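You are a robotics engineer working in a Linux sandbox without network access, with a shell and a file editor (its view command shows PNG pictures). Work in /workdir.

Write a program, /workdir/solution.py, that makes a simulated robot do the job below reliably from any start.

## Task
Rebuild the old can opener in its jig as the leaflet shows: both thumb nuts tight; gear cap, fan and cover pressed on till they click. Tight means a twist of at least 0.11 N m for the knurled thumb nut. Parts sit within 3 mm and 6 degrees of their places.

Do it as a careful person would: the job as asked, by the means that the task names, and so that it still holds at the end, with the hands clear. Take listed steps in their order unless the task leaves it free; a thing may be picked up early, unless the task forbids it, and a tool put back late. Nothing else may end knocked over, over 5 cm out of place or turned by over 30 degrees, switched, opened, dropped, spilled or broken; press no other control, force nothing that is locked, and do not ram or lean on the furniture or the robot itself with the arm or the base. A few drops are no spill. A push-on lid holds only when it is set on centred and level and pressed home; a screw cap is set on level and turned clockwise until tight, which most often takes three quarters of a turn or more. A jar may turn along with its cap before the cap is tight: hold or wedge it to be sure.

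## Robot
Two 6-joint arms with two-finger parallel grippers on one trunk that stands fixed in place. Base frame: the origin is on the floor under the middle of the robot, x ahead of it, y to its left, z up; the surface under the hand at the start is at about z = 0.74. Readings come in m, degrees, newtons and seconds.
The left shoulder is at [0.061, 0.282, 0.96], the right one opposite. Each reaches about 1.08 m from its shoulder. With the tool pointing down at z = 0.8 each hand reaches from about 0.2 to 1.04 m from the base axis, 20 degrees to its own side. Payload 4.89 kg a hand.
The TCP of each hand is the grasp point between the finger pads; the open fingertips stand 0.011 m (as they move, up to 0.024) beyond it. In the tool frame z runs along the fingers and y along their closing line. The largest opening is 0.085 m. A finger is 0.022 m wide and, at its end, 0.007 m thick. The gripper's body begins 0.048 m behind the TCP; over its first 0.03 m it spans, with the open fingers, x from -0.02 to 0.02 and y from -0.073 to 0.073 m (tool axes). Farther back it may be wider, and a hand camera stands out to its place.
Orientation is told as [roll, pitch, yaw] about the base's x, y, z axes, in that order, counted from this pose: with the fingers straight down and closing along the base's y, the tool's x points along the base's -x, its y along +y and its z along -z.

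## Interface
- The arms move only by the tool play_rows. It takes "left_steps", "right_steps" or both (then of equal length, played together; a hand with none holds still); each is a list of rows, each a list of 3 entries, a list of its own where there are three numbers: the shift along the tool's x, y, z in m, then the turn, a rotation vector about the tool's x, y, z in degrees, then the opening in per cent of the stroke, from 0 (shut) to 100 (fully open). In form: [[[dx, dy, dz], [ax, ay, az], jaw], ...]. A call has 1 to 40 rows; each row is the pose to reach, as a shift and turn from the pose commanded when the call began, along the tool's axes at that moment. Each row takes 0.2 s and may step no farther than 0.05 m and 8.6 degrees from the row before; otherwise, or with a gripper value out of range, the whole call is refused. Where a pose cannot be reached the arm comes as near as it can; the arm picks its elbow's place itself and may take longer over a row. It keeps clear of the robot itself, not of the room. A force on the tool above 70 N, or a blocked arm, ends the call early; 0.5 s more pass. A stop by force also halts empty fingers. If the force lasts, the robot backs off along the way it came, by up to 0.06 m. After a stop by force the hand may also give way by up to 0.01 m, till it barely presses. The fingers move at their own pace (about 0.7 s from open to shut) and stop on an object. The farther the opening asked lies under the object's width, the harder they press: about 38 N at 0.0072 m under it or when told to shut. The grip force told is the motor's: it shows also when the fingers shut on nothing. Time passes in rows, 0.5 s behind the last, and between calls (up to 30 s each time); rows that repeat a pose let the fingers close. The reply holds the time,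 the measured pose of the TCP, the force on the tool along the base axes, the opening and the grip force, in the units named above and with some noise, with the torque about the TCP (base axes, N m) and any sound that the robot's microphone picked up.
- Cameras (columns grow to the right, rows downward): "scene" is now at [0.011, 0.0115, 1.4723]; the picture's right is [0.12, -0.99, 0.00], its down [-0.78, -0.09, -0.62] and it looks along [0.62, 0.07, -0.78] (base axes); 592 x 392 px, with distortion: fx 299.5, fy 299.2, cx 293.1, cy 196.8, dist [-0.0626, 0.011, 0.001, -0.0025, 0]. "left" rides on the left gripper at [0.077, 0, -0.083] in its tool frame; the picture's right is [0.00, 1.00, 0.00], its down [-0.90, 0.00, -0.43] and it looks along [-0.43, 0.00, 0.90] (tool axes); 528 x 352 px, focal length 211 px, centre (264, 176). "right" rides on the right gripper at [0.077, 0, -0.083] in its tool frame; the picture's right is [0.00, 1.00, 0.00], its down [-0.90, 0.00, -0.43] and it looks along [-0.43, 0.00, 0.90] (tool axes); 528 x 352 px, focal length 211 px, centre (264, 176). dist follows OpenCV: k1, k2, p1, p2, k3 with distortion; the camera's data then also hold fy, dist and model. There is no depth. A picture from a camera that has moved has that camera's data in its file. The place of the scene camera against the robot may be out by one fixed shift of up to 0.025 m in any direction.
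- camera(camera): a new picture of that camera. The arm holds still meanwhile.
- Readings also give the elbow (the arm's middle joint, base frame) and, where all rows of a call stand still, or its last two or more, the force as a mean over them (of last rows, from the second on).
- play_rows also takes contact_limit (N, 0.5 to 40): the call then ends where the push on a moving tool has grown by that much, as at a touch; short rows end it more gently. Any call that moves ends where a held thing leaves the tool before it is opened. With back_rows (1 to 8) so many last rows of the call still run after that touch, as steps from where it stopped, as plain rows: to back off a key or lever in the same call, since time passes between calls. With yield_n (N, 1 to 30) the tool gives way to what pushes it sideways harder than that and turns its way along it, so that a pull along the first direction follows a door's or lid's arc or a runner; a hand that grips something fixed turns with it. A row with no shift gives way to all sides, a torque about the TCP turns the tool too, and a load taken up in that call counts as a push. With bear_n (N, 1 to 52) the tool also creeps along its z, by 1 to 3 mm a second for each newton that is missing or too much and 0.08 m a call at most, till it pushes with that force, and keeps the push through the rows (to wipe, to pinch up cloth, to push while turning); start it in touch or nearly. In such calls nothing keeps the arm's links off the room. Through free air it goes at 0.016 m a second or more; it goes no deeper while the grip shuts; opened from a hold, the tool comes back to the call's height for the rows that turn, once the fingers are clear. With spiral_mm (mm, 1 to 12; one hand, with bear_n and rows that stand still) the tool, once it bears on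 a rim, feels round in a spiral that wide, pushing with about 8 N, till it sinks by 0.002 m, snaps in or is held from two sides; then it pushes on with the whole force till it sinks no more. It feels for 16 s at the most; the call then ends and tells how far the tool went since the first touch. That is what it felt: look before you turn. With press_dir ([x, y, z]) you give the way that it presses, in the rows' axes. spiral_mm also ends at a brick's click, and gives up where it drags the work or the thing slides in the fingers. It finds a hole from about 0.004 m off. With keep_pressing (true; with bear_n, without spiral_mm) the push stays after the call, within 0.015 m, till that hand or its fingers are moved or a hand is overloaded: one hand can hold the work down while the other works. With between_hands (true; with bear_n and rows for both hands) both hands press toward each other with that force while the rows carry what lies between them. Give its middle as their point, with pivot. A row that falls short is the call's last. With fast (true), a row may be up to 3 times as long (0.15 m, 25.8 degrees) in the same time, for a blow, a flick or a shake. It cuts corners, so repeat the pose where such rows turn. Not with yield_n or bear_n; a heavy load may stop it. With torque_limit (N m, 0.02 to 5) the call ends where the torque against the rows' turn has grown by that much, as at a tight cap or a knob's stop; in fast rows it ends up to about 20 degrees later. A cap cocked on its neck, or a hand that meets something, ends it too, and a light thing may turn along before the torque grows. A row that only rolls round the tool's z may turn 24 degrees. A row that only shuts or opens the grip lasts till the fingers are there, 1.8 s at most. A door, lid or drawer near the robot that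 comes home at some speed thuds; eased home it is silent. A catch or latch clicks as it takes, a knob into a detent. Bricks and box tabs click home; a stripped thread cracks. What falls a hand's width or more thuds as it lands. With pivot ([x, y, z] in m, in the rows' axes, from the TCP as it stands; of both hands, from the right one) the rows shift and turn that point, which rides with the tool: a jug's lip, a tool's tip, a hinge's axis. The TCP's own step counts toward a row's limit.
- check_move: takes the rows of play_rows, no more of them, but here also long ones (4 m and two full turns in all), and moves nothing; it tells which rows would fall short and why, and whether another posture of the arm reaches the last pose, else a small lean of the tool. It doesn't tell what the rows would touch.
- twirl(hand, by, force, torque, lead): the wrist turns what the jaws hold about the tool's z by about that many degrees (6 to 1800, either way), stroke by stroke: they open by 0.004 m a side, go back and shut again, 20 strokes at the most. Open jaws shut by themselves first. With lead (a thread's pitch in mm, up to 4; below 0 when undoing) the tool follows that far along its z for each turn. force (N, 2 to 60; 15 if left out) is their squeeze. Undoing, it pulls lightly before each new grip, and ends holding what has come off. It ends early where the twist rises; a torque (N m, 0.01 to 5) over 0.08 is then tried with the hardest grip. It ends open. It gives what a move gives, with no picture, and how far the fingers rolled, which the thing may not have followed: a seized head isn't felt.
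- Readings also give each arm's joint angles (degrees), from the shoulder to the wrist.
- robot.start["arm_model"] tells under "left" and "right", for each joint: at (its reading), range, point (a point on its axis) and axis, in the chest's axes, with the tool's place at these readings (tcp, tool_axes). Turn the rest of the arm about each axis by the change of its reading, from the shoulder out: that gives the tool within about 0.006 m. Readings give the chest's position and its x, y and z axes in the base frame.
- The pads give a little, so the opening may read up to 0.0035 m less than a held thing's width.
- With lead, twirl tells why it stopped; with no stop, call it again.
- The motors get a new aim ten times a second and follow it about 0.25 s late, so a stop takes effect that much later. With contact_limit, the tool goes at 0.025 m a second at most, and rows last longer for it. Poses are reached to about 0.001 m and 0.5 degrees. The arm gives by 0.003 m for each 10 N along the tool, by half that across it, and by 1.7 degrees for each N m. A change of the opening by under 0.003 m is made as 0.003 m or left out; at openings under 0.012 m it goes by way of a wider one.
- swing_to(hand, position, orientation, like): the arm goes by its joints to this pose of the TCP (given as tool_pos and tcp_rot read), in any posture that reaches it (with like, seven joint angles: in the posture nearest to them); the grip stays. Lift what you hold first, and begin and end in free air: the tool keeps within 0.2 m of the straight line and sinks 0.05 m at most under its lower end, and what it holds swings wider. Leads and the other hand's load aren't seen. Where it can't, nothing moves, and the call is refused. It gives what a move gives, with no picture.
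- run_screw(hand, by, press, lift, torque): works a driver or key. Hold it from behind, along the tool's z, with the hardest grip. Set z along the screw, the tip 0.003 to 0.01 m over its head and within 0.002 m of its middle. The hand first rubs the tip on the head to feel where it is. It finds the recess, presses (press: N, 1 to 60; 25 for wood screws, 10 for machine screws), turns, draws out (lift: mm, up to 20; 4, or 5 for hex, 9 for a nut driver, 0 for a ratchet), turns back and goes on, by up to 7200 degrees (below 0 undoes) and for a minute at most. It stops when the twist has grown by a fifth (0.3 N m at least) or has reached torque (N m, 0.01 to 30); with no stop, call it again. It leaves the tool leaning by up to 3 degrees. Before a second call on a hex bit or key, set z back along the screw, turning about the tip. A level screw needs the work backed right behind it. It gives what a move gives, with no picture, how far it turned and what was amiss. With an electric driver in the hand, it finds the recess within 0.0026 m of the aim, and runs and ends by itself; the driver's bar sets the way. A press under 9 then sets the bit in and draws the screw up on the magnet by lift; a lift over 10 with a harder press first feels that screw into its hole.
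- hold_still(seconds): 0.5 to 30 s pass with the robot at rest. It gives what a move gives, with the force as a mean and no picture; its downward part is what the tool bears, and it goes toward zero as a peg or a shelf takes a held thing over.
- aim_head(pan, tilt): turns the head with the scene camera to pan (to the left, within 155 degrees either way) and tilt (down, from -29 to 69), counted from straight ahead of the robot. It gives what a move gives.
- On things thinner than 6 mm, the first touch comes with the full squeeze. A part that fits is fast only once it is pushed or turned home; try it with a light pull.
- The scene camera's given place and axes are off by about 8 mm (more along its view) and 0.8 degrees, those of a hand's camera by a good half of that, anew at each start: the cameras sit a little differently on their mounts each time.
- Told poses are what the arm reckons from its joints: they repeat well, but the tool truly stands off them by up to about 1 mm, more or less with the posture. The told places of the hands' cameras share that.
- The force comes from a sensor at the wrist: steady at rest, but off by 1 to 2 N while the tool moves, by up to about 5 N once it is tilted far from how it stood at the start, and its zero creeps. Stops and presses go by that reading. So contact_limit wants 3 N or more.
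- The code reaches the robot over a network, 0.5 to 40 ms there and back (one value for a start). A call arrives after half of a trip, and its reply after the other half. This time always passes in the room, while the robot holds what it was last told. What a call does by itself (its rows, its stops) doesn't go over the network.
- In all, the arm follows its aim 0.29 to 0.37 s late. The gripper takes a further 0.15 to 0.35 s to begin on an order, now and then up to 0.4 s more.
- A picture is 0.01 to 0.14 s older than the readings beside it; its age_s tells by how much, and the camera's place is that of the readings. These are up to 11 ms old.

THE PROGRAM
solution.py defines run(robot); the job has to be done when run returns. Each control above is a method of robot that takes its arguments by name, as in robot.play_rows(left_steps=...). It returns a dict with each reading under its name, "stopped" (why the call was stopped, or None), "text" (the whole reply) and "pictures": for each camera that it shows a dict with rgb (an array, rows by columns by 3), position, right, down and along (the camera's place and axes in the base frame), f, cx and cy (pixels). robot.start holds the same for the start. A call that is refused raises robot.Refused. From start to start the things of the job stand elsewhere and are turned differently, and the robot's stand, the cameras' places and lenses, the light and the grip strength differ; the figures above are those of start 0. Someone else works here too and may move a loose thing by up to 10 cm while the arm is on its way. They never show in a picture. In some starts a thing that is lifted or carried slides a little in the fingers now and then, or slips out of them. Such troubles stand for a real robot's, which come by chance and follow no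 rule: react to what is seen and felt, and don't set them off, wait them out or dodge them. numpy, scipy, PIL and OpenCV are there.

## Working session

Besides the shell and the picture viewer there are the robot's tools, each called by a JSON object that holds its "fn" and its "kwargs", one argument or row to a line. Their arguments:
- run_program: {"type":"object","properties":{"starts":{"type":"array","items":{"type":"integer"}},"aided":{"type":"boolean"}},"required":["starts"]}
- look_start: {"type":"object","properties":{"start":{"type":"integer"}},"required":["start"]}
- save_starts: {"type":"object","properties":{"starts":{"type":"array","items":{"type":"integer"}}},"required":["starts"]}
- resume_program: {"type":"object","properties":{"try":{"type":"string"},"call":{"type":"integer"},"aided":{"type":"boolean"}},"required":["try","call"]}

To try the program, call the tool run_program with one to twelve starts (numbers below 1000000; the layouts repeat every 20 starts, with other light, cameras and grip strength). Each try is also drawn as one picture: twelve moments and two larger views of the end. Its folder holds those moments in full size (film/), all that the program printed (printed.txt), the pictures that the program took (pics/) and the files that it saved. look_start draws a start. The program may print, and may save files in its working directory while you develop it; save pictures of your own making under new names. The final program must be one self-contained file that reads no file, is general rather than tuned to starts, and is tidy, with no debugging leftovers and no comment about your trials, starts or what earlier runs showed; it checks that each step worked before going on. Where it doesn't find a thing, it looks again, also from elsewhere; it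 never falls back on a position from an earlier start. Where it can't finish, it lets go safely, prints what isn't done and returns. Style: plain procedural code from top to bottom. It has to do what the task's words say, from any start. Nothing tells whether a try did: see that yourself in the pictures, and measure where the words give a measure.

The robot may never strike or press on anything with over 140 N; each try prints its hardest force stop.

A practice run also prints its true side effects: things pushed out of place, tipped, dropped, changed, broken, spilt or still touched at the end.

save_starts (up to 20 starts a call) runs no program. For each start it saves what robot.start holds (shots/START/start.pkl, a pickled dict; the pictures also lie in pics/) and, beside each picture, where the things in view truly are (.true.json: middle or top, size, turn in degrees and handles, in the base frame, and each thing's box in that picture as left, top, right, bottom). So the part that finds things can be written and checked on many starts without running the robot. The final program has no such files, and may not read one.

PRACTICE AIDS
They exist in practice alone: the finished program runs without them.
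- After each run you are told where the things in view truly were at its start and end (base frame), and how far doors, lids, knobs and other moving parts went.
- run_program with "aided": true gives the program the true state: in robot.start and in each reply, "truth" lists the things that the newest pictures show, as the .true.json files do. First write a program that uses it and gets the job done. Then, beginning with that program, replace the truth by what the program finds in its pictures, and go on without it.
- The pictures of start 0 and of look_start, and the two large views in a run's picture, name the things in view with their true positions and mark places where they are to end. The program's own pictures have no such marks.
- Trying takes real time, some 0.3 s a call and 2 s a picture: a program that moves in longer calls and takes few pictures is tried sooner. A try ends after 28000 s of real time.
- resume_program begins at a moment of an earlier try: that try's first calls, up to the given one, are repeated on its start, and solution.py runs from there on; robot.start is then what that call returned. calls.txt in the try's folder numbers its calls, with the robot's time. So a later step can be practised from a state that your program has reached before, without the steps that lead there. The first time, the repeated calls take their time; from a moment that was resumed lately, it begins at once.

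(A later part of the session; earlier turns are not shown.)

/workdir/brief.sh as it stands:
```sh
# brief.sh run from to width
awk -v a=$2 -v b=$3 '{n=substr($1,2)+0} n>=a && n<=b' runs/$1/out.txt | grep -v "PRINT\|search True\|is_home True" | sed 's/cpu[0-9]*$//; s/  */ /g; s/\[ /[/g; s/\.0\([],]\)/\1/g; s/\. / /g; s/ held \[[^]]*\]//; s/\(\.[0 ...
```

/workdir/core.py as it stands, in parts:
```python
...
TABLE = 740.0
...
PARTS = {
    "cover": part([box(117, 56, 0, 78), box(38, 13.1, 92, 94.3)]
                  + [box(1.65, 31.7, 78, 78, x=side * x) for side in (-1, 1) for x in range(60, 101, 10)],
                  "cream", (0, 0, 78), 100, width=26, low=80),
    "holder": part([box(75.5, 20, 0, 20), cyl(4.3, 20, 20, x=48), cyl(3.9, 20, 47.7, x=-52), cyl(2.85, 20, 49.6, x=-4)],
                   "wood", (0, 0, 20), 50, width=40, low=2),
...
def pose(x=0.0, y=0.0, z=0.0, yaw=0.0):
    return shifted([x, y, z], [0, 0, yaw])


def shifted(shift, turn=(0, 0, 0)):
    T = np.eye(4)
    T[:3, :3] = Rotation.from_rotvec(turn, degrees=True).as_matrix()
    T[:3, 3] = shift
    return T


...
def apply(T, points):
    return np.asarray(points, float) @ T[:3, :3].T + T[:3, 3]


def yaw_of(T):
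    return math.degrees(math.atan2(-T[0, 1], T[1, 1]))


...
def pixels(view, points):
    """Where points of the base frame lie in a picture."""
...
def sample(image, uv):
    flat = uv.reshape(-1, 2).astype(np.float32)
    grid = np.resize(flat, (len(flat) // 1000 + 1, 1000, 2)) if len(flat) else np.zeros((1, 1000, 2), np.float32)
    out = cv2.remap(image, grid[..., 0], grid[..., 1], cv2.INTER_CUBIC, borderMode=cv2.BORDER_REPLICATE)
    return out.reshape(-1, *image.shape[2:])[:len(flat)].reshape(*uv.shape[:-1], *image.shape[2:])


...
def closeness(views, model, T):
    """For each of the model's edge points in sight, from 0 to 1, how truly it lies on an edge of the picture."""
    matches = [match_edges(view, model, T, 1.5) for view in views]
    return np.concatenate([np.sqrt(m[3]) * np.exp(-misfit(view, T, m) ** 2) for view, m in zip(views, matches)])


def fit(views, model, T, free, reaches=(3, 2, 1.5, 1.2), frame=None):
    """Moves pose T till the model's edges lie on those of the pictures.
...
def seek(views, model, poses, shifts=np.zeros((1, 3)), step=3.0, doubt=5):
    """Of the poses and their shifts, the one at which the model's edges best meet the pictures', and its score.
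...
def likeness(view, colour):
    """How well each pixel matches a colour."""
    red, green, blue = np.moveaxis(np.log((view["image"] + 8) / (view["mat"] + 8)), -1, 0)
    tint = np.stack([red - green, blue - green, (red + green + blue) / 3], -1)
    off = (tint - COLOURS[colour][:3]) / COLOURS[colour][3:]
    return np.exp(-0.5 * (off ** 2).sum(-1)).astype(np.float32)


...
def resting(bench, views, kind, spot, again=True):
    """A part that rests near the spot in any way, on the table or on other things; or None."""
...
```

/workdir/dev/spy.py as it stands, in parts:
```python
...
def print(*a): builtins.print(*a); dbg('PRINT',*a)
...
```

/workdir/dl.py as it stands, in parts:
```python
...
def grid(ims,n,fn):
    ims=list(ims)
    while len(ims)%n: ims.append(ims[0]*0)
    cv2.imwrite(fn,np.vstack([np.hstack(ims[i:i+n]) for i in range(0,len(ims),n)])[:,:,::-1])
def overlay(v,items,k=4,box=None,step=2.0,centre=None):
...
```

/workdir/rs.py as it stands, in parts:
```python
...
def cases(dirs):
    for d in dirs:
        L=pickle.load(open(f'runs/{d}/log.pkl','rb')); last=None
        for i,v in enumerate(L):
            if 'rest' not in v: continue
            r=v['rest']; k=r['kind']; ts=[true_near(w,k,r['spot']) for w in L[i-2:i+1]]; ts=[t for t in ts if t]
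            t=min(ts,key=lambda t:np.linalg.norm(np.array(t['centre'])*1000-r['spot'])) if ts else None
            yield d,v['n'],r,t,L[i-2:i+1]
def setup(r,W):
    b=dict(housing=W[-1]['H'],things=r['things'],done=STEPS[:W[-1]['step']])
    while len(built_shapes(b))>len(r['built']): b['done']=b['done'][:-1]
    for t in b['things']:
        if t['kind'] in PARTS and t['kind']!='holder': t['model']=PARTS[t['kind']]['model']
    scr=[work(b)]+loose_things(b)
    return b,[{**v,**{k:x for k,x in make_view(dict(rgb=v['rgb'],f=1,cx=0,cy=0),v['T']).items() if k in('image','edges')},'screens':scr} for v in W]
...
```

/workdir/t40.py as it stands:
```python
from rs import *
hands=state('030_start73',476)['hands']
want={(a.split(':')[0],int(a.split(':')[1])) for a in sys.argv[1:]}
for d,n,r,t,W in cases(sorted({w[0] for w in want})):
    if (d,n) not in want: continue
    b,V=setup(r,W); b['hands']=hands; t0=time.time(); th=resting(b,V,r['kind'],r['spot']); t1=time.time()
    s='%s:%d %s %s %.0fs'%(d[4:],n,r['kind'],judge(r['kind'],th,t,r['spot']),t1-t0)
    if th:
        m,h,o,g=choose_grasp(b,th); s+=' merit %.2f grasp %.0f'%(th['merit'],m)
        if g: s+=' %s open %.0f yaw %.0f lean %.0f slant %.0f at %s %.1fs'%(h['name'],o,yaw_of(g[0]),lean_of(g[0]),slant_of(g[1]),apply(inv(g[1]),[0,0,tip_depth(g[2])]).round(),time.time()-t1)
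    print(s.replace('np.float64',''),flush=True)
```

{"fn": "run_program", "kwargs": {
  "starts": [46,82,97,99],
  "aided": true
}}

```text
start 46: the program ran to its end; ended at 883 s after 399 calls; force stops 0; side effects: none; picture: runs/031_start46/film.png
truly, at the start (base frame, m): bronze bush middle [0.826, 0.115, 0.747], turned 107.0 degrees; bronze bush middle [0.508, 0.293, 0.747], turned -91.0 degrees; thick drive shaft middle [0.775, 0.387, 0.766], turned -80.0 degrees; thin idler pin middle [0.783, 0.339, 0.767], turned -80.0 degrees; large drive gear middle [0.551, 0.428, 0.749], turned -154.0 degrees; red idler gear middle [0.781, 0.535, 0.753], turned 124.0 degrees; motor rotor middle [0.599, 0.255, 0.782], turned -38.0 degrees; brass spacer middle [0.834, 0.021, 0.75], turned -151.0 degrees; motor stator middle [0.63, -0.135, 0.755], turned -98.0 degrees; bearing bridge middle [0.556, 0.075, 0.744], turned -141.0 degrees; micro switch block middle [0.804, -0.244, 0.751], turned -45.0 degrees; iron foot weight middle [0.834, 0.162, 0.756], turned -90.0 degrees; gear retaining cap middle [0.85, 0.201, 0.745], turned -121.0 degrees; knurled thumb nut middle [0.857, -0.096, 0.745], turned 100.0 degrees; knurled thumb nut middle [0.869, -0.042, 0.745], turned -131.0 degrees; blue cooling fan middle [0.764, -0.164, 0.746], turned 30.0 degrees
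truly, at the end (base frame, m): can opener cover middle [0.709, 0.099, 0.818], turned -90.0 degrees; knurled bonnet nut middle [0.65, -0.395, 0.748], turned -90.0 degrees; blue cartridge middle [0.65, -0.465, 0.774], turned -90.0 degrees; knurled bonnet nut middle [0.72, -0.395, 0.748], turned -90.0 degrees; shaft holder middle [0.783, 0.335, 0.75], turned -80.0 degrees; red cartridge middle [0.65, -0.52, 0.774], turned -90.0 degrees; cartridge holder middle [0.65, -0.52, 0.746], turned -90.0 degrees; domed spout nut middle [0.8, -0.36, 0.753], turned -90.0 degrees
The bush is in its place.
The bush is in its place.
The shaft is in its place.
The pin is in its place.
The gear is in its place.
The cap has clicked home.
The idler is in its place.
The rotor is in its place.
The spacer is in its place.
The spacer is in its place.
The stator is in its place.
The bridge is in its place.
The nut has taken a twist of 0.18 N m.
The nut is in its place.
The nut has taken a twist of 0.17 N m.
The nut is in its place.
The fan has clicked home.
The switch is in its place.
The weight is in its place.
The cover has clicked home.
The can opener is rebuilt.

start 82: the program ran to its end; ended at 1524 s after 717 calls; force stops 0; side effects: none; picture: runs/031_start82/film.png
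truly, at the start (base frame, m): bronze bush middle [0.475, 0.306, 0.747], turned -49.0 degrees; bronze bush middle [0.549, 0.192, 0.747], turned 78.0 degrees; thick drive shaft middle [0.642, 0.405, 0.766], turned -90.0 degrees; thin idler pin middle [0.642, 0.357, 0.767], turned -90.0 degrees; large drive gear middle [0.447, 0.235, 0.749], turned 155.0 degrees; red idler gear middle [0.78, 0.508, 0.753], turned 19.0 degrees; motor rotor middle [0.908, 0.205, 0.782], turned 29.0 degrees; brass spacer middle [0.578, -0.135, 0.75], turned 18.0 degrees; brass spacer middle [0.454, -0.271, 0.75], turned 93.0 degrees; motor stator middle [0.429, -0.12, 0.755], turned -153.0 degrees; bearing bridge middle [0.474, 0.002, 0.744], turned -69.0 degrees; micro switch block middle [0.825, 0.004, 0.751], turned 38.0 degrees; iron foot weight middle [0.512, 0.098, 0.756], turned 59.0 degrees; gear retaining cap middle [0.57, 0.351, 0.745], turned -61.0 degrees; knurled thumb nut middle [0.793, -0.206, 0.745], turned 15.0 degrees; knurled thumb nut middle [0.645, -0.076, 0.745], turned 74.0 degrees
truly, at the end (base frame, m): red idler gear middle [0.779, 0.508, 0.753], turned 16.0 degrees; gear retaining cap middle [0.572, 0.349, 0.745], turned -62.0 degrees; can opener cover middle [0.66, 0.1, 0.818], turned 90.0 degrees; shaft holder middle [0.642, 0.353, 0.75], turned -90.0 degrees; knurled bonnet nut middle [0.6, -0.395, 0.748], turned -90.0 degrees; blue cartridge middle [0.6, -0.465, 0.774], turned -90.0 degrees; knurled bonnet nut middle [0.67, -0.395, 0.748], turned -90.0 degrees; domed spout nut middle [0.75, -0.36, 0.753], turned -90.0 degrees; red cartridge middle [0.6, -0.52, 0.774], turned -90.0 degrees; cartridge holder middle [0.6, -0.52, 0.746], turned -90.0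 degrees; acrylic knob middle [0.745, -0.43, 0.756], turned -90.0 degrees; rubber valve seat middle [0.68, -0.515, 0.746], turned -90.0 degrees; spray diverter middle [0.6, -0.575, 0.761], turned -90.0 degrees
The bush is in its place.
the bush is not where it was
The bush is in its place.
The shaft is in its place.
The pin is in its place.
test drop
test drop
test drop
The gear is in its place.
test drop
test drop
test drop
test drop
test drop
The rotor is in its place.
The spacer is in its place.
The spacer is in its place.
The stator is in its place.
The bridge is in its place.
The nut is in its place.
The nut is in its place.
The fan has clicked home.
The switch is in its place.
The weight is in its place.
The cover has clicked home.
The can opener is rebuilt.

start 97: the program ran to its end; ended at 1383 s after 698 calls; force stops 0; side effects: none; picture: runs/031_start97/film.png
truly, at the start (base frame, m): bronze bush middle [0.564, 0.369, 0.747], turned -56.0 degrees; bronze bush middle [0.499, 0.048, 0.747], turned -119.0 degrees; thick drive shaft middle [0.608, 0.299, 0.766], turned -84.0 degrees; thin idler pin middle [0.614, 0.252, 0.767], turned -84.0 degrees; large drive gear middle [0.452, 0.215, 0.749], turned -94.0 degrees; red idler gear middle [0.635, 0.399, 0.753], turned -49.0 degrees; motor rotor middle [0.446, 0.148, 0.782], turned -164.0 degrees; brass spacer middle [0.61, -0.38, 0.75], turned -128.0 degrees; brass spacer middle [0.793, -0.143, 0.75], turned 113.0 degrees; motor stator middle [0.584, -0.264, 0.755], turned 135.0 degrees; bearing bridge middle [0.398, -0.009, 0.744], turned 162.0 degrees; micro switch block middle [0.766, -0.319, 0.751], turned 30.0 degrees; iron foot weight middle [0.78, 0.125, 0.756],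 turned 52.0 degrees; gear retaining cap middle [0.476, -0.097, 0.745], turned -170.0 degrees; knurled thumb nut middle [0.506, -0.144, 0.745], turned -121.0 degrees; knurled thumb nut middle [0.787, -0.081, 0.745], turned -23.0 degrees
truly, at the end (base frame, m): can opener cover middle [0.61, -0.001, 0.818], turned 90.0 degrees; shaft holder middle [0.614, 0.248, 0.75], turned -84.0 degrees; knurled bonnet nut middle [0.55, -0.495, 0.748], turned -90.0 degrees; knurled bonnet nut middle [0.62, -0.495, 0.748], turned -90.0 degrees; blue cartridge middle [0.55, -0.565, 0.774], turned -90.0 degrees; domed spout nut middle [0.7, -0.46, 0.753], turned -90.0 degrees; red cartridge middle [0.55, -0.62, 0.774], turned -90.0 degrees; acrylic knob middle [0.695, -0.53, 0.756], turned -90.0 degrees; cartridge holder middle [0.55, -0.62, 0.746], turned -90.0 degrees; rubber valve seat middle [0.63, -0.615, 0.746], turned -90.0 degrees; spray diverter middle [0.55, -0.675, 0.761], turned -90.0 degrees; can opener shell middle [0.61, 0.007, 0.794], turned -90.0 degrees; acrylic knob middle [0.777, -0.53, 0.756], turned -90.0 degrees
The bush is in its place.
the bush slipped out of the fingers
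the fingers missed the bush
The bush is in its place.
The shaft is in its place.
The pin is in its place.
The gear is in its place.
The cap has clicked home.
The idler is in its place.
the rotor slipped out of the fingers
the rotor slipped out of the fingers
The rotor is in its place.
the spacer is not where it was
The spacer is in its place.
The spacer is in its place.
test drop
test drop
The stator is in its place.
test drop
test drop
The bridge is in its place.
The nut is in its place.
The nut is in its place.
The fan has clicked home.
test drop
test drop
The switch is in its place.
test drop
test drop
test drop
The weight is in its place.
The cover has clicked home.
The can opener is rebuilt.

start 99: the program ran to its end; ended at 2079 s after 900 calls; force stops 0; side effects: none; picture: runs/031_start99/film.png
truly, at the start (base frame, m): bronze bush middle [0.808, 0.241, 0.747], turned 113.0 degrees; bronze bush middle [0.539, 0.028, 0.747], turned 102.0 degrees; thick drive shaft middle [0.696, 0.303, 0.766], turned -76.0 degrees; thin idler pin middle [0.707, 0.256, 0.767], turned -76.0 degrees; large drive gear middle [0.718, 0.439, 0.749], turned 170.0 degrees; red idler gear middle [0.521, 0.109, 0.753], turned 46.0 degrees; motor rotor middle [0.747, 0.074, 0.782], turned -55.0 degrees; brass spacer middle [0.755, -0.24, 0.75], turned -70.0 degrees; motor stator middle [0.509, -0.124, 0.755], turned -1.0 degrees; bearing bridge middle [0.738, -0.29, 0.744], turned 63.0 degrees; micro switch block middle [0.696, -0.222, 0.751], turned -173.0 degrees; iron foot weight middle [0.841, -0.14, 0.756], turned -17.0 degrees; gear retaining cap middle [0.478, 0.217, 0.745], turned -179.0 degrees; knurled thumb nut middle [0.614, -0.224, 0.745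], turned 68.0 degrees; knurled thumb nut middle [0.542, -0.196, 0.745], turned -56.0 degrees; blue cooling fan middle [0.835, 0.102, 0.746], turned -104.0 degrees
truly, at the end (base frame, m): bronze bush middle [0.659, 0.073, 0.764], turned 93.0 degrees; bronze bush middle [0.66, 0.001, 0.764], turned 103.0 degrees; thick drive shaft middle [0.695, 0.302, 0.766], turned -65.0 degrees; thin idler pin middle [0.66, 0.034, 0.779], turned -78.0 degrees; large drive gear middle [0.681, 0.083, 0.775], turned -175.0 degrees; red idler gear middle [0.521, 0.109, 0.753], turned 46.0 degrees; motor rotor middle [0.747, 0.074, 0.782], turned -55.0 degrees; brass spacer middle [0.755, -0.24, 0.75], turned -70.0 degrees; motor stator middle [0.509, -0.124, 0.755], turned -1.0 degrees; bearing bridge middle [0.738, -0.29, 0.744], turned 63.0 degrees; micro switch block middle [0.696, -0.222, 0.751], turned -173.0 degrees; iron foot weight middle [0.841, -0.14, 0.756], turned -17.0 degrees; gear retaining cap middle [0.458, 0.199, 0.745], turned -174.0 degrees; knurled thumb nut middle [0.614, -0.224, 0.745], turned 68.0 degrees; knurled thumb nut middle [0.542, -0.196, 0.745], turned -56.0 degrees; blue cooling fan middle [0.835, 0.102, 0.746], turned -104.0 degrees
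The bush is in its place.
The bush is in its place.
test drop
test drop
The pin is in its place.
The gear is in its place.
the fingers missed the shaft
The gear is in its place.
the fingers met something beside the gear
the fingers missed the gear
the fingers missed the gear
the fingers missed the gear
the fingers missed the gear
the fingers missed the gear
the fingers met something beside the gear
the fingers met something beside the gear
the fingers met something beside the gear
the fingers met something beside the gear
Not done: gear, cap, idler, rotor, spacer, spacer, stator, bridge, nut, nut, fan, switch, weight, cover.
```

```bash
cd /workdir; sh brief.sh 031_start99 70 420 200; echo; sh brief.sh 031_start82 100 560 190 | awk '/step 4/,/step 8/' | grep -v "insert TROUBLE"
```

```text
#75 t127 pick bush left at [-120.7 27.2 0 ] yaw 0 lean 0 w 17.5 
#80 t138 insert foot [-0.2 1.1 17.2] w 17.5 H [660.1 -0.4] 0.1 m0.7 s17.2[-0.4 -0.3 1.5] 
#84 t145 === step 2 shaft
#90 t155 pick shaft left at [36.3 302.2 4 ] yaw 4 lean 0 w 8.1 
#93 t162 DROP shaft want 99 d 233 w 0
#93 t162 insert TROUBLE test drop 
#99 t174 inspect shaft spot [23 226 25.] -> None TRUE [([35, 302, 26], 0)] 
#124 t213 inspect shaft spot [-120 -51 78.] -> None TRUE [([35, 302, 26], 0)] 
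#130 t232 inspect shaft spot [-51 -72 32.] -> None TRUE [([35, 302, 26], 0)] 
#136 t253 inspect shaft spot [69 -231 58.] -> None TRUE [([35, 302, 26], 0)] 
#142 t273 inspect shaft spot [-63 -39 78.] -> None TRUE [([35, 302, 26], 0)] 
#166 t312 inspect shaft spot [-330 -486 32.] -> None TRUE [([35, 302, 26], 0)] 
#173 t328 inspect shaft spot [99 84 32.] -> None TRUE [] 
#179 t346 inspect shaft spot [108 105 5.] -> None TRUE [] 
#185 t362 inspect shaft spot [-21 99 78.] -> None TRUE [([35, 302, 26], 0)] 
#185 t362 search False 
#193 t382 is_home False m0.7 i0.4 m0.7 i0.4 m0.7 i0.4 
#193 t382 GAVE UP shaft the shaft is not to be found
#193 t382 === step 3 pin
#200 t398 pick pin left at [47.8 256.1 4 ] yaw 4 lean -0 w 6.0 
#203 t403 DROP pin want 86 d 228 w 0
#203 t403 insert TROUBLE test drop 
#209 t416 inspect pin spot [48 256 25.] -> [48 256 26.] tilt 0 TRUE [([47, 256, 27], 0)] 
#215 t430 pick pin left at [48.3 256.2 3.4] yaw -0 lean -0 w 6.0 
#219 t441 insert foot [-0.1 33.0 18.2] w 6.0 H [660.0 0.0] 0.0 SLID[-0 -0 -2.8] m0.7 s18.2[-0.3 -0.2 1.9] 
#223 t446 === step 4 gear
#229 t457 pick gear left at [58.3 438.4 0 ] yaw 20 lean -12 w 16.0 
#235 t477 put_down [-74.5 239.5 -0.2] up 1.0 s-0.2[0.2 0 1.4] 
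#242 t492 inspect gear spot [-75 240 9.] -> [-74 240 9.] tilt 0 TRUE [([-75, 240, 9], 0)] 
#248 t504 pick gear left at [-74.2 239.8 -0 ] yaw 0 lean 0 w 16.0 
#253 t517 insert foot [-0.1 71.8 32.4 ] w 16.0 H [660.2 0.2 ] 0.1 m0.7 s32.4[-0.2 -0.4 1.8] 
#257 t522 === step 5 cap
#263 t532 pick cap left at [-181.0 216.5 0 ] yaw 0 lean -0 w 16.0 
#267 t542 insert foot [-0.5 72.4 52.5 ] w 16.0 H [660.2 0.3] 0.1 m0.7 s52.5 
#273 t553 press False z 72.0 
#279 t573 put_down [-200.6 199.9 -2.2] up 1.0 s-2.2[0.1 -0.2 1.2] 
#284 t584 pick gear left at [0 72 32.] yaw -40 lean -0 w 15.6 
#290 t604 put_down [-159.8 239.7 -0.4 ] up 1.0 s-0.4[-0.7 0.1 1.8] 
#296 t618 pick TROUBLE the fingers missed the shaft 
#296 t618 === step 2 shaft
#303 t632 inspect shaft spot [23 226 25.] -> None TRUE [([35, 302, 26], 0)] 
#327 t667 inspect shaft spot [-204 201 13.] -> None TRUE [] 
#334 t684 inspect shaft spot [-120 -54 78.] -> None TRUE [] 
#341 t705 inspect shaft spot [-165 210 5.] -> None TRUE [] 
#347 t720 inspect shaft spot [-159 246 5.] -> None TRUE [] 
#372 t756 inspect shaft spot [-330 -489 32.] -> None TRUE [] 
#379 t772 inspect shaft spot [-195 135 78.] -> None TRUE [([35, 302, 26], 0)] 
#385 t787 inspect shaft spot [-210 144 78.] -> None TRUE [([35, 302, 26], 0)] 
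#391 t801 inspect shaft spot [-186 174 78.] -> None TRUE [] 
#391 t801 search False 
#399 t818 is_home False m0.7 i0.4 m0.6 i0.4 m0.7 i0.5 
#399 t818 GAVE UP shaft the shaft is not to be found
#399 t818 === step 4 gear
#406 t834 inspect gear spot [-160 240 9.] -> [-163 240 9.] tilt 0 TRUE [([-164, 240, 9], 0)] 
#412 t846 pick gear left at [-163.5 239.5 0 ] yaw 0 lean -0 w 15.6 
#417 t859 insert foot [0.3 71.6 32.0] w 15.6 H [660.4 -0.0] -0.0 m0.7 s32.0[-0.4 -0.1 1.7] 

#145 t254 === step 4 gear
#151 t264 pick gear left at [-212.5 135.4 0 ] yaw -0 lean -0 w 16.0 
#152 t268 HEARD thud
#154 t271 DROP gear want 25 d 222 w 6
#160 t283 inspect gear spot [-107 103 9.] -> None TRUE [([-213, 135, 9], 0)] 
#184 t325 inspect gear spot [-105 99 5.] -> None TRUE [([-213, 135, 9], 0)] 
#190 t349 inspect gear spot [-183 213 5.] -> [-213 135 9.] tilt 0 TRUE [([-213, 135, 9], 0)] 
#196 t362 pick gear left at [-212.9 134.6 0 ] yaw 0 lean 0 w 15.6 
#199 t367 DROP gear want 69 d 222 w 5
#205 t380 inspect gear spot [-213 135 9.] -> [-212 135 9.] tilt 0 TRUE [([-213, 135, 9], 0)] 
#211 t392 pick gear left at [-212.7 135.1 0 ] yaw -0 lean -0 w 15.6 
#212 t395 HEARD thud
#214 t398 DROP gear want 12 d 222 w 6
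#220 t410 inspect gear spot [-177 125 9.] -> [-211 136 9.] tilt 0 TRUE [([-211, 136, 9], 0)] 
#226 t422 pick gear left at [-211.4 135.5 0 ] yaw 0 lean -0 w 15.6 
#232 t436 insert foot [0.6 72.3 32.0] w 15.6 H [660.3 99.8] 0.0 m0.8 s32.0[0.5 -0.1 0.9] 
#236 t441 === step 5 cap
#242 t452 pick cap left at [-89.9 250.9 0 ] yaw -0 lean 0 w 16.0 
#243 t454 HEARD thud
#245 t457 DROP cap want 49 d 200 w 6
#251 t470 inspect cap spot [-75 220 8.] -> None TRUE [([-88, 249, 5], 0)] 
#276 t506 inspect cap spot [-261 -183 32.] -> None TRUE [([-88, 249, 5], 0)] 
#283 t534 inspect cap spot [0 108 44.] -> None TRUE [([-88, 249, 5], 0)] 
#290 t556 inspect cap spot [-270 -126 78.] -> None TRUE [([-88, 249, 5], 0)] 
#296 t571 inspect cap spot [-261 -153 58.] -> None TRUE [([-88, 249, 5], 0)] 
#320 t614 inspect cap spot [-213 -204 22.] -> None TRUE [([-88, 249, 5], 0)] 
#326 t633 inspect cap spot [-198 -9 58.] -> None TRUE [([-88, 249, 5], 0)] 
#332 t651 inspect cap spot [156 -87 22.] -> None TRUE [([-88, 249, 5], 0)] 
#339 t673 inspect cap spot [-186 6 22.] -> None TRUE [([-88, 249, 5], 0)] 
#339 t673 search False 
#347 t701 is_home False m0.7 i0.4 m0.6 i0.5 m0.7 i0.3 
#347 t701 GAVE UP cap the cap is not to be found
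#347 t701 === step 6 idler
#354 t715 pick idler left at [120.1 407.6 0 ] yaw -0 lean -0 w 14.8 
#357 t720 DROP idler want 73 d 394 w 4
#363 t733 inspect idler spot [121 408 17.] -> [119 408 13.] tilt 0 TRUE [([119, 408, 13], 0)] 
#369 t745 pick idler left at [119.0 407.7 -0 ] yaw -0 lean 0 w 14.4 
#370 t748 HEARD thud
#372 t752 DROP idler want 99 d 393 w 4
#378 t764 inspect idler spot [83 296 17.] -> None TRUE [([119, 408, 13], 0)] 
#402 t798 inspect idler spot [-216 141 22.] -> None TRUE [([119, 408, 13], 0)] 
#408 t813 inspect idler spot [33 72 13.] -> None TRUE [([119, 408, 13], 0)] 
#414 t842 inspect idler spot [-30 90 58.] -> None TRUE [([119, 408, 13], 0)] 
#420 t870 inspect idler spot [27 90 44.] -> None TRUE [([119, 408, 13], 0)] 
#446 t924 inspect idler spot [-228 66 78.] -> None TRUE [([119, 408, 13], 0)] 
#452 t941 inspect idler spot [-222 81 58.] -> None TRUE [([119, 408, 13], 0)] 
#458 t956 inspect idler spot [-216 102 32.] -> None TRUE [([119, 408, 13], 0)] 
#464 t971 inspect idler spot [-213 117 13.] -> None TRUE [([119, 408, 13], 0)] 
#464 t971 search False 
#472 t989 is_home False m0.7 i0.2 m0.6 i0.2 m0.6 i0.2 
#472 t989 GAVE UP idler the idler is not to be found
#472 t989 === step 7 rotor
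#479 t1005 pick rotor left at [248.5 105.2 0 ] yaw -10 lean -0 w 8.0 
#482 t1010 DROP rotor want 119 d 270 w 0
#488 t1023 inspect rotor spot [209 105 55.] -> [185 133 13.] tilt 90 TRUE [([185, 133, 13], 90)] 
#496 t1038 pick rotor left at [223.8 112.4 12.9 ] yaw -28 lean -35 w 8.0 
#505 t1064 put_down [-177.1 199.6 -0.9] up 1.0 s-1.0[-1.1 -0.1 1.3] 
#512 t1079 inspect rotor spot [-177 199 54.] -> [-177 200 42.] tilt 0 TRUE [([-177, 200, 42], 0)] 
#518 t1092 pick rotor left at [-176.3 199.5 0 ] yaw 0 lean -0 w 8.0 
#519 t1095 HEARD thud
#521 t1098 DROP rotor want 80 d 266 w 0
#527 t1111 inspect rotor spot [-87 100 55.] -> None TRUE [([-177, 198, 42], 0)] 
#551 t1173 inspect rotor spot [-177 198 58.] -> [-177 199 42.] tilt 0 TRUE [([-177, 198, 42], 0)] 
#557 t1186 pick rotor left at [-175.9 198.3 0 ] yaw -0 lean -0 w 8.0 
```

```bash
cd /workdir && sh brief.sh 031_start99 417 2000 190 | grep -v "insert TROUBLE" | awk 'NR<=26'; echo; sh brief.sh 031_start97 60 720 170 | grep -v "insert TROUBLE\|===\|insert foot"
```

```text
#417 t859 insert foot [0.3 71.6 32.0] w 15.6 H [660.4 -0.0] -0.0 m0.7 s32.0[-0.4 -0.1 1.7] 
#421 t864 === step 5 cap
#427 t876 inspect cap spot [-201 200 6.] -> [-202 201 5.] tilt 0 TRUE [([-204, 202, 5], 0)] 
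#433 t887 pick cap left at [-202.1 200.9 0 ] yaw -0 lean 0 w 16.0 
#438 t898 insert foot [0.1 72.3 51.8 ] w 16.0 H [660.6 0.1 ] -0.0 m0.7 s51.8 
#444 t910 press False z 72.4 
#450 t930 put_down [-200.2 200.1 -1.7] up 1.0 s-1.7[-0.5 0 1.9] 
#455 t941 pick TROUBLE the fingers met something beside the gear 
#455 t941 === step 4 gear
#462 t957 inspect gear spot [0 72 41.] -> [2 86 39.] tilt 30 TRUE [([2, 87, 38], 29)] 
#469 t986 pick TROUBLE the fingers missed the gear 
#476 t1003 inspect gear spot [2 86 39.] -> [3 86 39.] tilt 30 TRUE [([2, 87, 38], 29)] 
#483 t1032 pick TROUBLE the fingers missed the gear 
#490 t1045 inspect gear spot [3 86 39.] -> [5 86 39.] tilt 30 TRUE [([4, 87, 38], 30)] 
#514 t1091 inspect gear spot [-3 78 58.] -> [5 86 39.] tilt 30 TRUE [([4, 87, 38], 30)] 
#520 t1118 inspect gear spot [-18 81 78.] -> [5 86 39.] tilt 30 TRUE [([4, 87, 38], 30)] 
#526 t1138 STOP play stopped in row 2 (left hand): the held thing left the tool; the commanded pose is now the measured one
#527 t1140 pick TROUBLE the fingers missed the gear 
#534 t1157 inspect gear spot [5 86 39.] -> [6 86 38.] tilt 30 TRUE [([5, 87, 38], 29)] 
#558 t1203 inspect gear spot [-3 78 58.] -> [6 86 38.] tilt 30 TRUE [([5, 87, 38], 29)] 
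#564 t1230 inspect gear spot [15 72 32.] -> [6 86 39.] tilt 30 TRUE [([5, 87, 38], 29)] 
#570 t1257 inspect gear spot [30 66 5.] -> [6 86 39.] tilt 30 TRUE [([5, 87, 38], 29)] 
#576 t1281 inspect gear spot [57 438 5.] -> None TRUE [([5, 87, 38], 29)] 
#602 t1321 inspect gear spot [-21 51 78.] -> [-48 47 34.] tilt 90 TRUE [([5, 87, 38], 29)] 
#610 t1347 pick TROUBLE the fingers missed the gear 
#617 t1363 inspect gear spot [-47 44 34.] -> None TRUE [([9, 87, 38], 29)] 

#61 t103 pick bush left at [-45.7 368.5 0 ] yaw -0 lean -0 w 18.0 
#75 t128 pick bush left at [-110.5 48.5 0 ] yaw 0 lean 0 w 18.0 
#80 t137 STOP play stopped in row 3 (left hand): the held thing left the tool; the commanded pose is now the measured one
#87 t152 inspect bush spot [-0 0 13.] -> [3 0 24.] tilt 21 TRUE [([-1, 72, 24], 0), ([0, -0, 24], 0)] 
#94 t173 pick TROUBLE the fingers missed the bush 
#101 t188 inspect bush spot [1 0 29.] -> [2 -0 24.] tilt 0 TRUE [([1, 72, 24], 0), ([1, -0, 24], 0)] 
#107 t208 pick shaft left at [-0.6 299.0 4 ] yaw -3 lean 0 w 7.9 
#128 t239 pick pin left at [3.1 251.7 4 ] yaw -3 lean 0 w 5.9 
#142 t265 pick gear left at [-158.9 215.6 0 ] yaw 30 lean 0 w 16.1 
#157 t294 pick cap right at [-135.2 -97.0 0 ] yaw -0 lean 0 w 15.6 
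#162 t305 HEARD snap
#163 t307 press True z 80.5 
#173 t324 pick idler left at [25.1 399.1 0 ] yaw -0 lean -0 w 14.7 
#187 t352 pick rotor left at [-165.0 147.6 0 ] yaw 0 lean 0 w 7.9 
#188 t354 STOP play stopped in row 7 (left hand): the held thing left the tool; the commanded pose is now the measured one
#194 t367 inspect rotor spot [-166 148 55.] -> [-166 147 42.] tilt 0 TRUE [([-166, 147, 42], 0)] 
#200 t380 pick rotor left at [-165.4 147.1 -0 ] yaw 0 lean 0 w 7.9 
#201 t382 STOP play stopped in row 7 (left hand): the held thing left the tool; the commanded pose is now the measured one
#207 t394 inspect rotor spot [-166 147 55.] -> [-168 169 13.] tilt 90 TRUE [([-168, 170, 13], 90)] 
#213 t409 pick rotor left at [-167.3 127.0 12.9 ] yaw -89 lean -35 w 25.5 
#222 t434 put_down [-175.5 200.2 -0.6] up 1.0 s-0.7[1.5 0.2 -0.2] 
#229 t450 inspect rotor spot [-176 200 54.] -> [-175 200 42.] tilt 0 TRUE [([-175, 200, 42], 0)] 
#235 t463 pick rotor left at [-175.4 199.8 0 ] yaw -0 lean -0 w 7.9 
#249 t489 pick TROUBLE the spacer is not where it was 
#256 t504 inspect spacer spot [-0 -380 16.] -> None TRUE [([81, -422, 10], 0), ([182, -143, 10], 0)] 
#280 t536 inspect spacer spot [78 -420 22.] -> [80 -422 10.] tilt 0 TRUE [([81, -422, 10], 0), ([182, -143, 10], 0)] 
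#286 t548 pick spacer right at [80.2 -422.2 0 ] yaw -80 lean 0 w 11.7 
#300 t577 pick spacer right at [181.4 -143.4 0 ] yaw -0 lean -1 w 12.1 
#315 t605 pick stator right at [-14.9 -276.7 0 ] yaw -45 lean -0 w 75.9 
#316 t608 HEARD thud
#318 t611 DROP stator want 52 d 273 w 66
#324 t622 inspect stator spot [21 -228 29.] -> [-9 -267 15.] tilt 0 TRUE [([-10, -266, 15], 0)] 
#330 t637 pick stator right at [2.0 -279.9 0 ] yaw -52 lean 0 w 75.9 
#331 t640 HEARD thud
#333 t643 DROP stator want 90 d 274 w 66
#339 t654 inspect stator spot [36 -229 29.] -> [14 -293 15.] tilt 0 TRUE [([13, -292, 15], 0)] 
#345 t673 pick stator right at [25.4 -305.7 0 ] yaw -49 lean -0 w 75.9 
#359 t702 pick bridge right at [-213.6 -9.1 0 ] yaw -18 lean 0 w 75.9 
#362 t707 DROP bridge want 41 d 213 w 66
#368 t718 inspect bridge spot [-213 -10 8.] -> [-215 -11 4.] tilt 0 TRUE [([-215, -11, 4], 0)] 
#374 t729 pick bridge right at [-214.5 -11.2 0 ] yaw -18 lean 0 w 75.9 
#375 t732 HEARD thud
#377 t735 DROP bridge want 46 d 215 w 66
#383 t745 inspect bridge spot [-150 -8 8.] -> [-206 -11 4.] tilt 0 TRUE [([-206, -11, 4], 0)] 
#389 t757 pick bridge right at [-205.6 -10.5 0 ] yaw -15 lean -0 w 75.9 
#403 t786 pick nut right at [-105.4 -142.8 0 ] yaw -0 lean 0 w 18.0 
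#418 t811 pick nut right at [176.3 -79.7 0 ] yaw 0 lean -0 w 17.6 
#433 t838 pick fan right at [-150.2 -238.3 0 ] yaw 0 lean 0 w 35.6 
#440 t853 HEARD snap
#441 t855 press True z 116.0 
#450 t869 pick switch right at [154.7 -319.0 0 ] yaw 29 lean -0 w 27.9 
#451 t871 HEARD thud
#453 t874 DROP switch want 47 d 294 w 18
#459 t887 inspect switch spot [128 -322 16.] -> [154 -319 11.] tilt 180 TRUE [([154, -318, 11], 0)] 
#467 t899 pick switch right at [149.0 -322.4 23 ] yaw 23 lean -35 w 27.9 
#474 t921 put_down [-162.8 -239.4 13.2] up 0.0 s13.3[1.3 3.3 2.5] s13.3[1.6 2.9 1.9] 
#481 t936 inspect switch spot [-179 -239 13.] -> [-176 -239 5.] tilt 90 TRUE [([-176, -240, 5], 90)] 
#487 t948 pick switch right at [-187.2 -239.7 5 ] yaw 0 lean 55 w 27.9 
#493 t967 put_down [-141.7 -199.6 0.6] up 1.0 s0.6[-0.3 0.1 0.2] 
#500 t982 inspect switch spot [-142 -200 17.] -> [-142 -200 12.] tilt 0 TRUE [([-142, -200, 11], 0)] 
#506 t993 pick switch right at [-141.0 -200.1 0 ] yaw -1 lean -0 w 27.9 
#507 t996 HEARD thud
#509 t998 DROP switch want 91 d 187 w 18
#515 t1010 inspect switch spot [-123 -191 16.] -> None TRUE [([-63, -204, 5], 90)] 
#539 t1042 inspect switch spot [-66 -204 13.] -> [-62 -204 5.] tilt 90 TRUE [([-63, -204, 5], 90)] 
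#545 t1053 pick switch right at [-69.6 -195.0 5 ] yaw 131 lean -35 w 27.9 
#551 t1075 put_down [-180.7 -200.5 -0.1] up 1.0 s-0.2[1.1 3.1 1.8] 
#558 t1090 inspect switch spot [-181 -200 16.] -> [-180 -201 12.] tilt 0 TRUE [([-181, -201, 11], 0)] 
#564 t1101 pick switch right at [-180.1 -200.8 0 ] yaw 1 lean -0 w 27.9 
#579 t1132 pick weight left at [171.7 125.9 0 ] yaw 52 lean -0 w 75.9 
#580 t1135 HEARD thud
#582 t1138 DROP weight want 109 d 258 w 66
#588 t1150 inspect weight spot [109 88 28.] -> [120 100 10.] tilt 90 TRUE [([120, 100, 10], 90)] 
#594 t1165 pick weight left at [104.7 93.0 10 ] yaw -158 lean -35 w 75.9 
#602 t1191 put_down [-166.7 193.1 0.4] up 1.0 s0.4[0.9 0.2 -2.6] 
#609 t1206 inspect weight spot [-167 193 28.] -> [-166 193 16.] tilt 0 TRUE [([-167, 193, 16], 180)] 
#615 t1215 pick weight left at [-166.2 193.4 0 ] yaw 45 lean -0 w 75.9 
#616 t1218 HEARD thud
#618 t1221 DROP weight want 94 d 334 w 66
#624 t1234 inspect weight spot [-147 161 28.] -> [-141 179 16.] tilt 0 TRUE [([-142, 179, 16], 180)] 
#630 t1242 pick weight left at [-141.5 179.4 -0 ] yaw 55 lean -0 w 75.9 
#633 t1247 DROP weight want 92 d 310 w 66
#639 t1260 inspect weight spot [-142 179 28.] -> [-185 168 10.] tilt 90 TRUE [([-185, 168, 10], 90)] 
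#647 t1272 pick weight left at [-173.2 182.4 10 ] yaw 51 lean -35 w 75.9 
#656 t1295 put_down [-166.2 192.9 -1.8] up 1.0 s-1.8[1 0 -2.1] 
#663 t1310 inspect weight spot [-166 193 26.] -> [-166 193 16.] tilt 0 TRUE [([-167, 193, 16], 180)] 
#669 t1319 pick weight left at [-166.2 193.4 0 ] yaw 45 lean 0 w 75.9 
#685 t1352 pick cover left at [269.7 316.4 0 ] yaw -33 lean -0 w 26.0 m0.7 
#693 t1374 HEARD snap
#694 t1376 press True z 140.3 
```

```bash
cd /workdir && python3 t40.py 031_start97:459 031_start97:87 031_start99:462 031_start99:476 031_start99:602; sed -n '465,470p;480,484p' runs/031_start99/calls.txt | cut -c1-250; ls runs/031_start99
```

```text
start97:87 bush ('WRONG', (0.41231056256177157), (2.8, 21, 0)) 10s merit 1.59 grasp -19 left open 29 yaw 45 lean 7 slant 24 at [-0. -0. 13.] 0.2s
start97:459 switch ('WRONG', (26.276224995230947), (0.8, 180, 0)) 1s merit 1.41 grasp -54 right open 39 yaw 24 lean -35 slant 145 at [-2.  0. 17.] 0.0s
start99:462 gear ('ok', (15.078739579791808), (1.5, 30, 29)) 17s merit 1.45 grasp 11 left open 26 yaw 83 lean -0 slant -30 at [ 2.  0. 18.] 0.2s
start99:476 gear ('ok', (0.8490291803775516), (1.7, 30, 29)) 18s merit 1.45 grasp 11 left open 26 yaw 80 lean -0 slant -30 at [ 2. -0. 18.] 0.2s
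start99:602 gear ('FALSE', (44.49719303776364), (66.8, 90, 29)) 11s merit 1.26 grasp -80 left open 26 yaw -0 lean 40 slant -50 at [ 3. -0. 18.] 0.0s
465 975.7 s play_rows
466 975.7 s camera
467 978.4 s play_rows
468 984.3 s play_rows
469 986.3 s play_rows
470 988.8 s play_rows
480 1025.5 s camera
481 1028.2 s play_rows
482 1029.7 s play_rows
483 1031.7 s play_rows
484 1034.2 s play_rows
calls.txt
film
film.png
first.pkl
log.pkl
out.txt
pics
printed.txt
solution.py
state_193.pkl
state_223.pkl
state_257.pkl
state_296.pkl
state_399.pkl
state_421.pkl
state_455.pkl
state_54.pkl
state_69.pkl
state_790.pkl
state_84.pkl
```

```bash
cd /workdir && cat > t41.py <<'E'
from rs import *
import core
ims=[]
for d,n,r,t,W in cases(['031_start97']):
    if n in(459,500):
        b,V=setup(r,W); k='switch'; m=PARTS[k]['model']; res=resting(b,V,k,r['spot']); yaw=yaw_of(res['T'])
        c=np.array(t['centre'])*1000
        for T in (pose(c[0],c[1],TABLE,yaw),pose(c[0],c[1],TABLE+23,yaw)@shifted([0,0,0],[0,180,0])):
            T=fit(V,m,T,(2,2,0,0,0,3)); cl=closeness(V,m,T); print(n,T[2,2].round(),seek(V,m,[T],step=2.0)[1],cl.mean(),(cl-.3).sum(),[round(float(sample(likeness(v,'red'),pixels(v,apply(T,[[0,0,22]])))[0]),2) for v in V])
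            if n==459: ims+=[overlay(v,[(m,T)],5,(260,260),step=3) for v in V]
grid(ims,6,'v/a.png')
E
python3 t41.py
```

```text
459 1.0 0.721096708967879 0.7482521179656567 130.4413663280061 [0.13, 0.92, 0.79]
459 -1.0 0.72871900103581 0.689663038064535 91.18115090710117 [0.0, 0.0, 0.0]
500 1.0 0.6236164611391074 0.664984516753124 102.92563372438093 [0.69, 0.88, 0.62]
500 -1.0 0.6129134089936243 0.6133406964590411 69.56163461390713 [-0.0, 0.0, -0.0]
```

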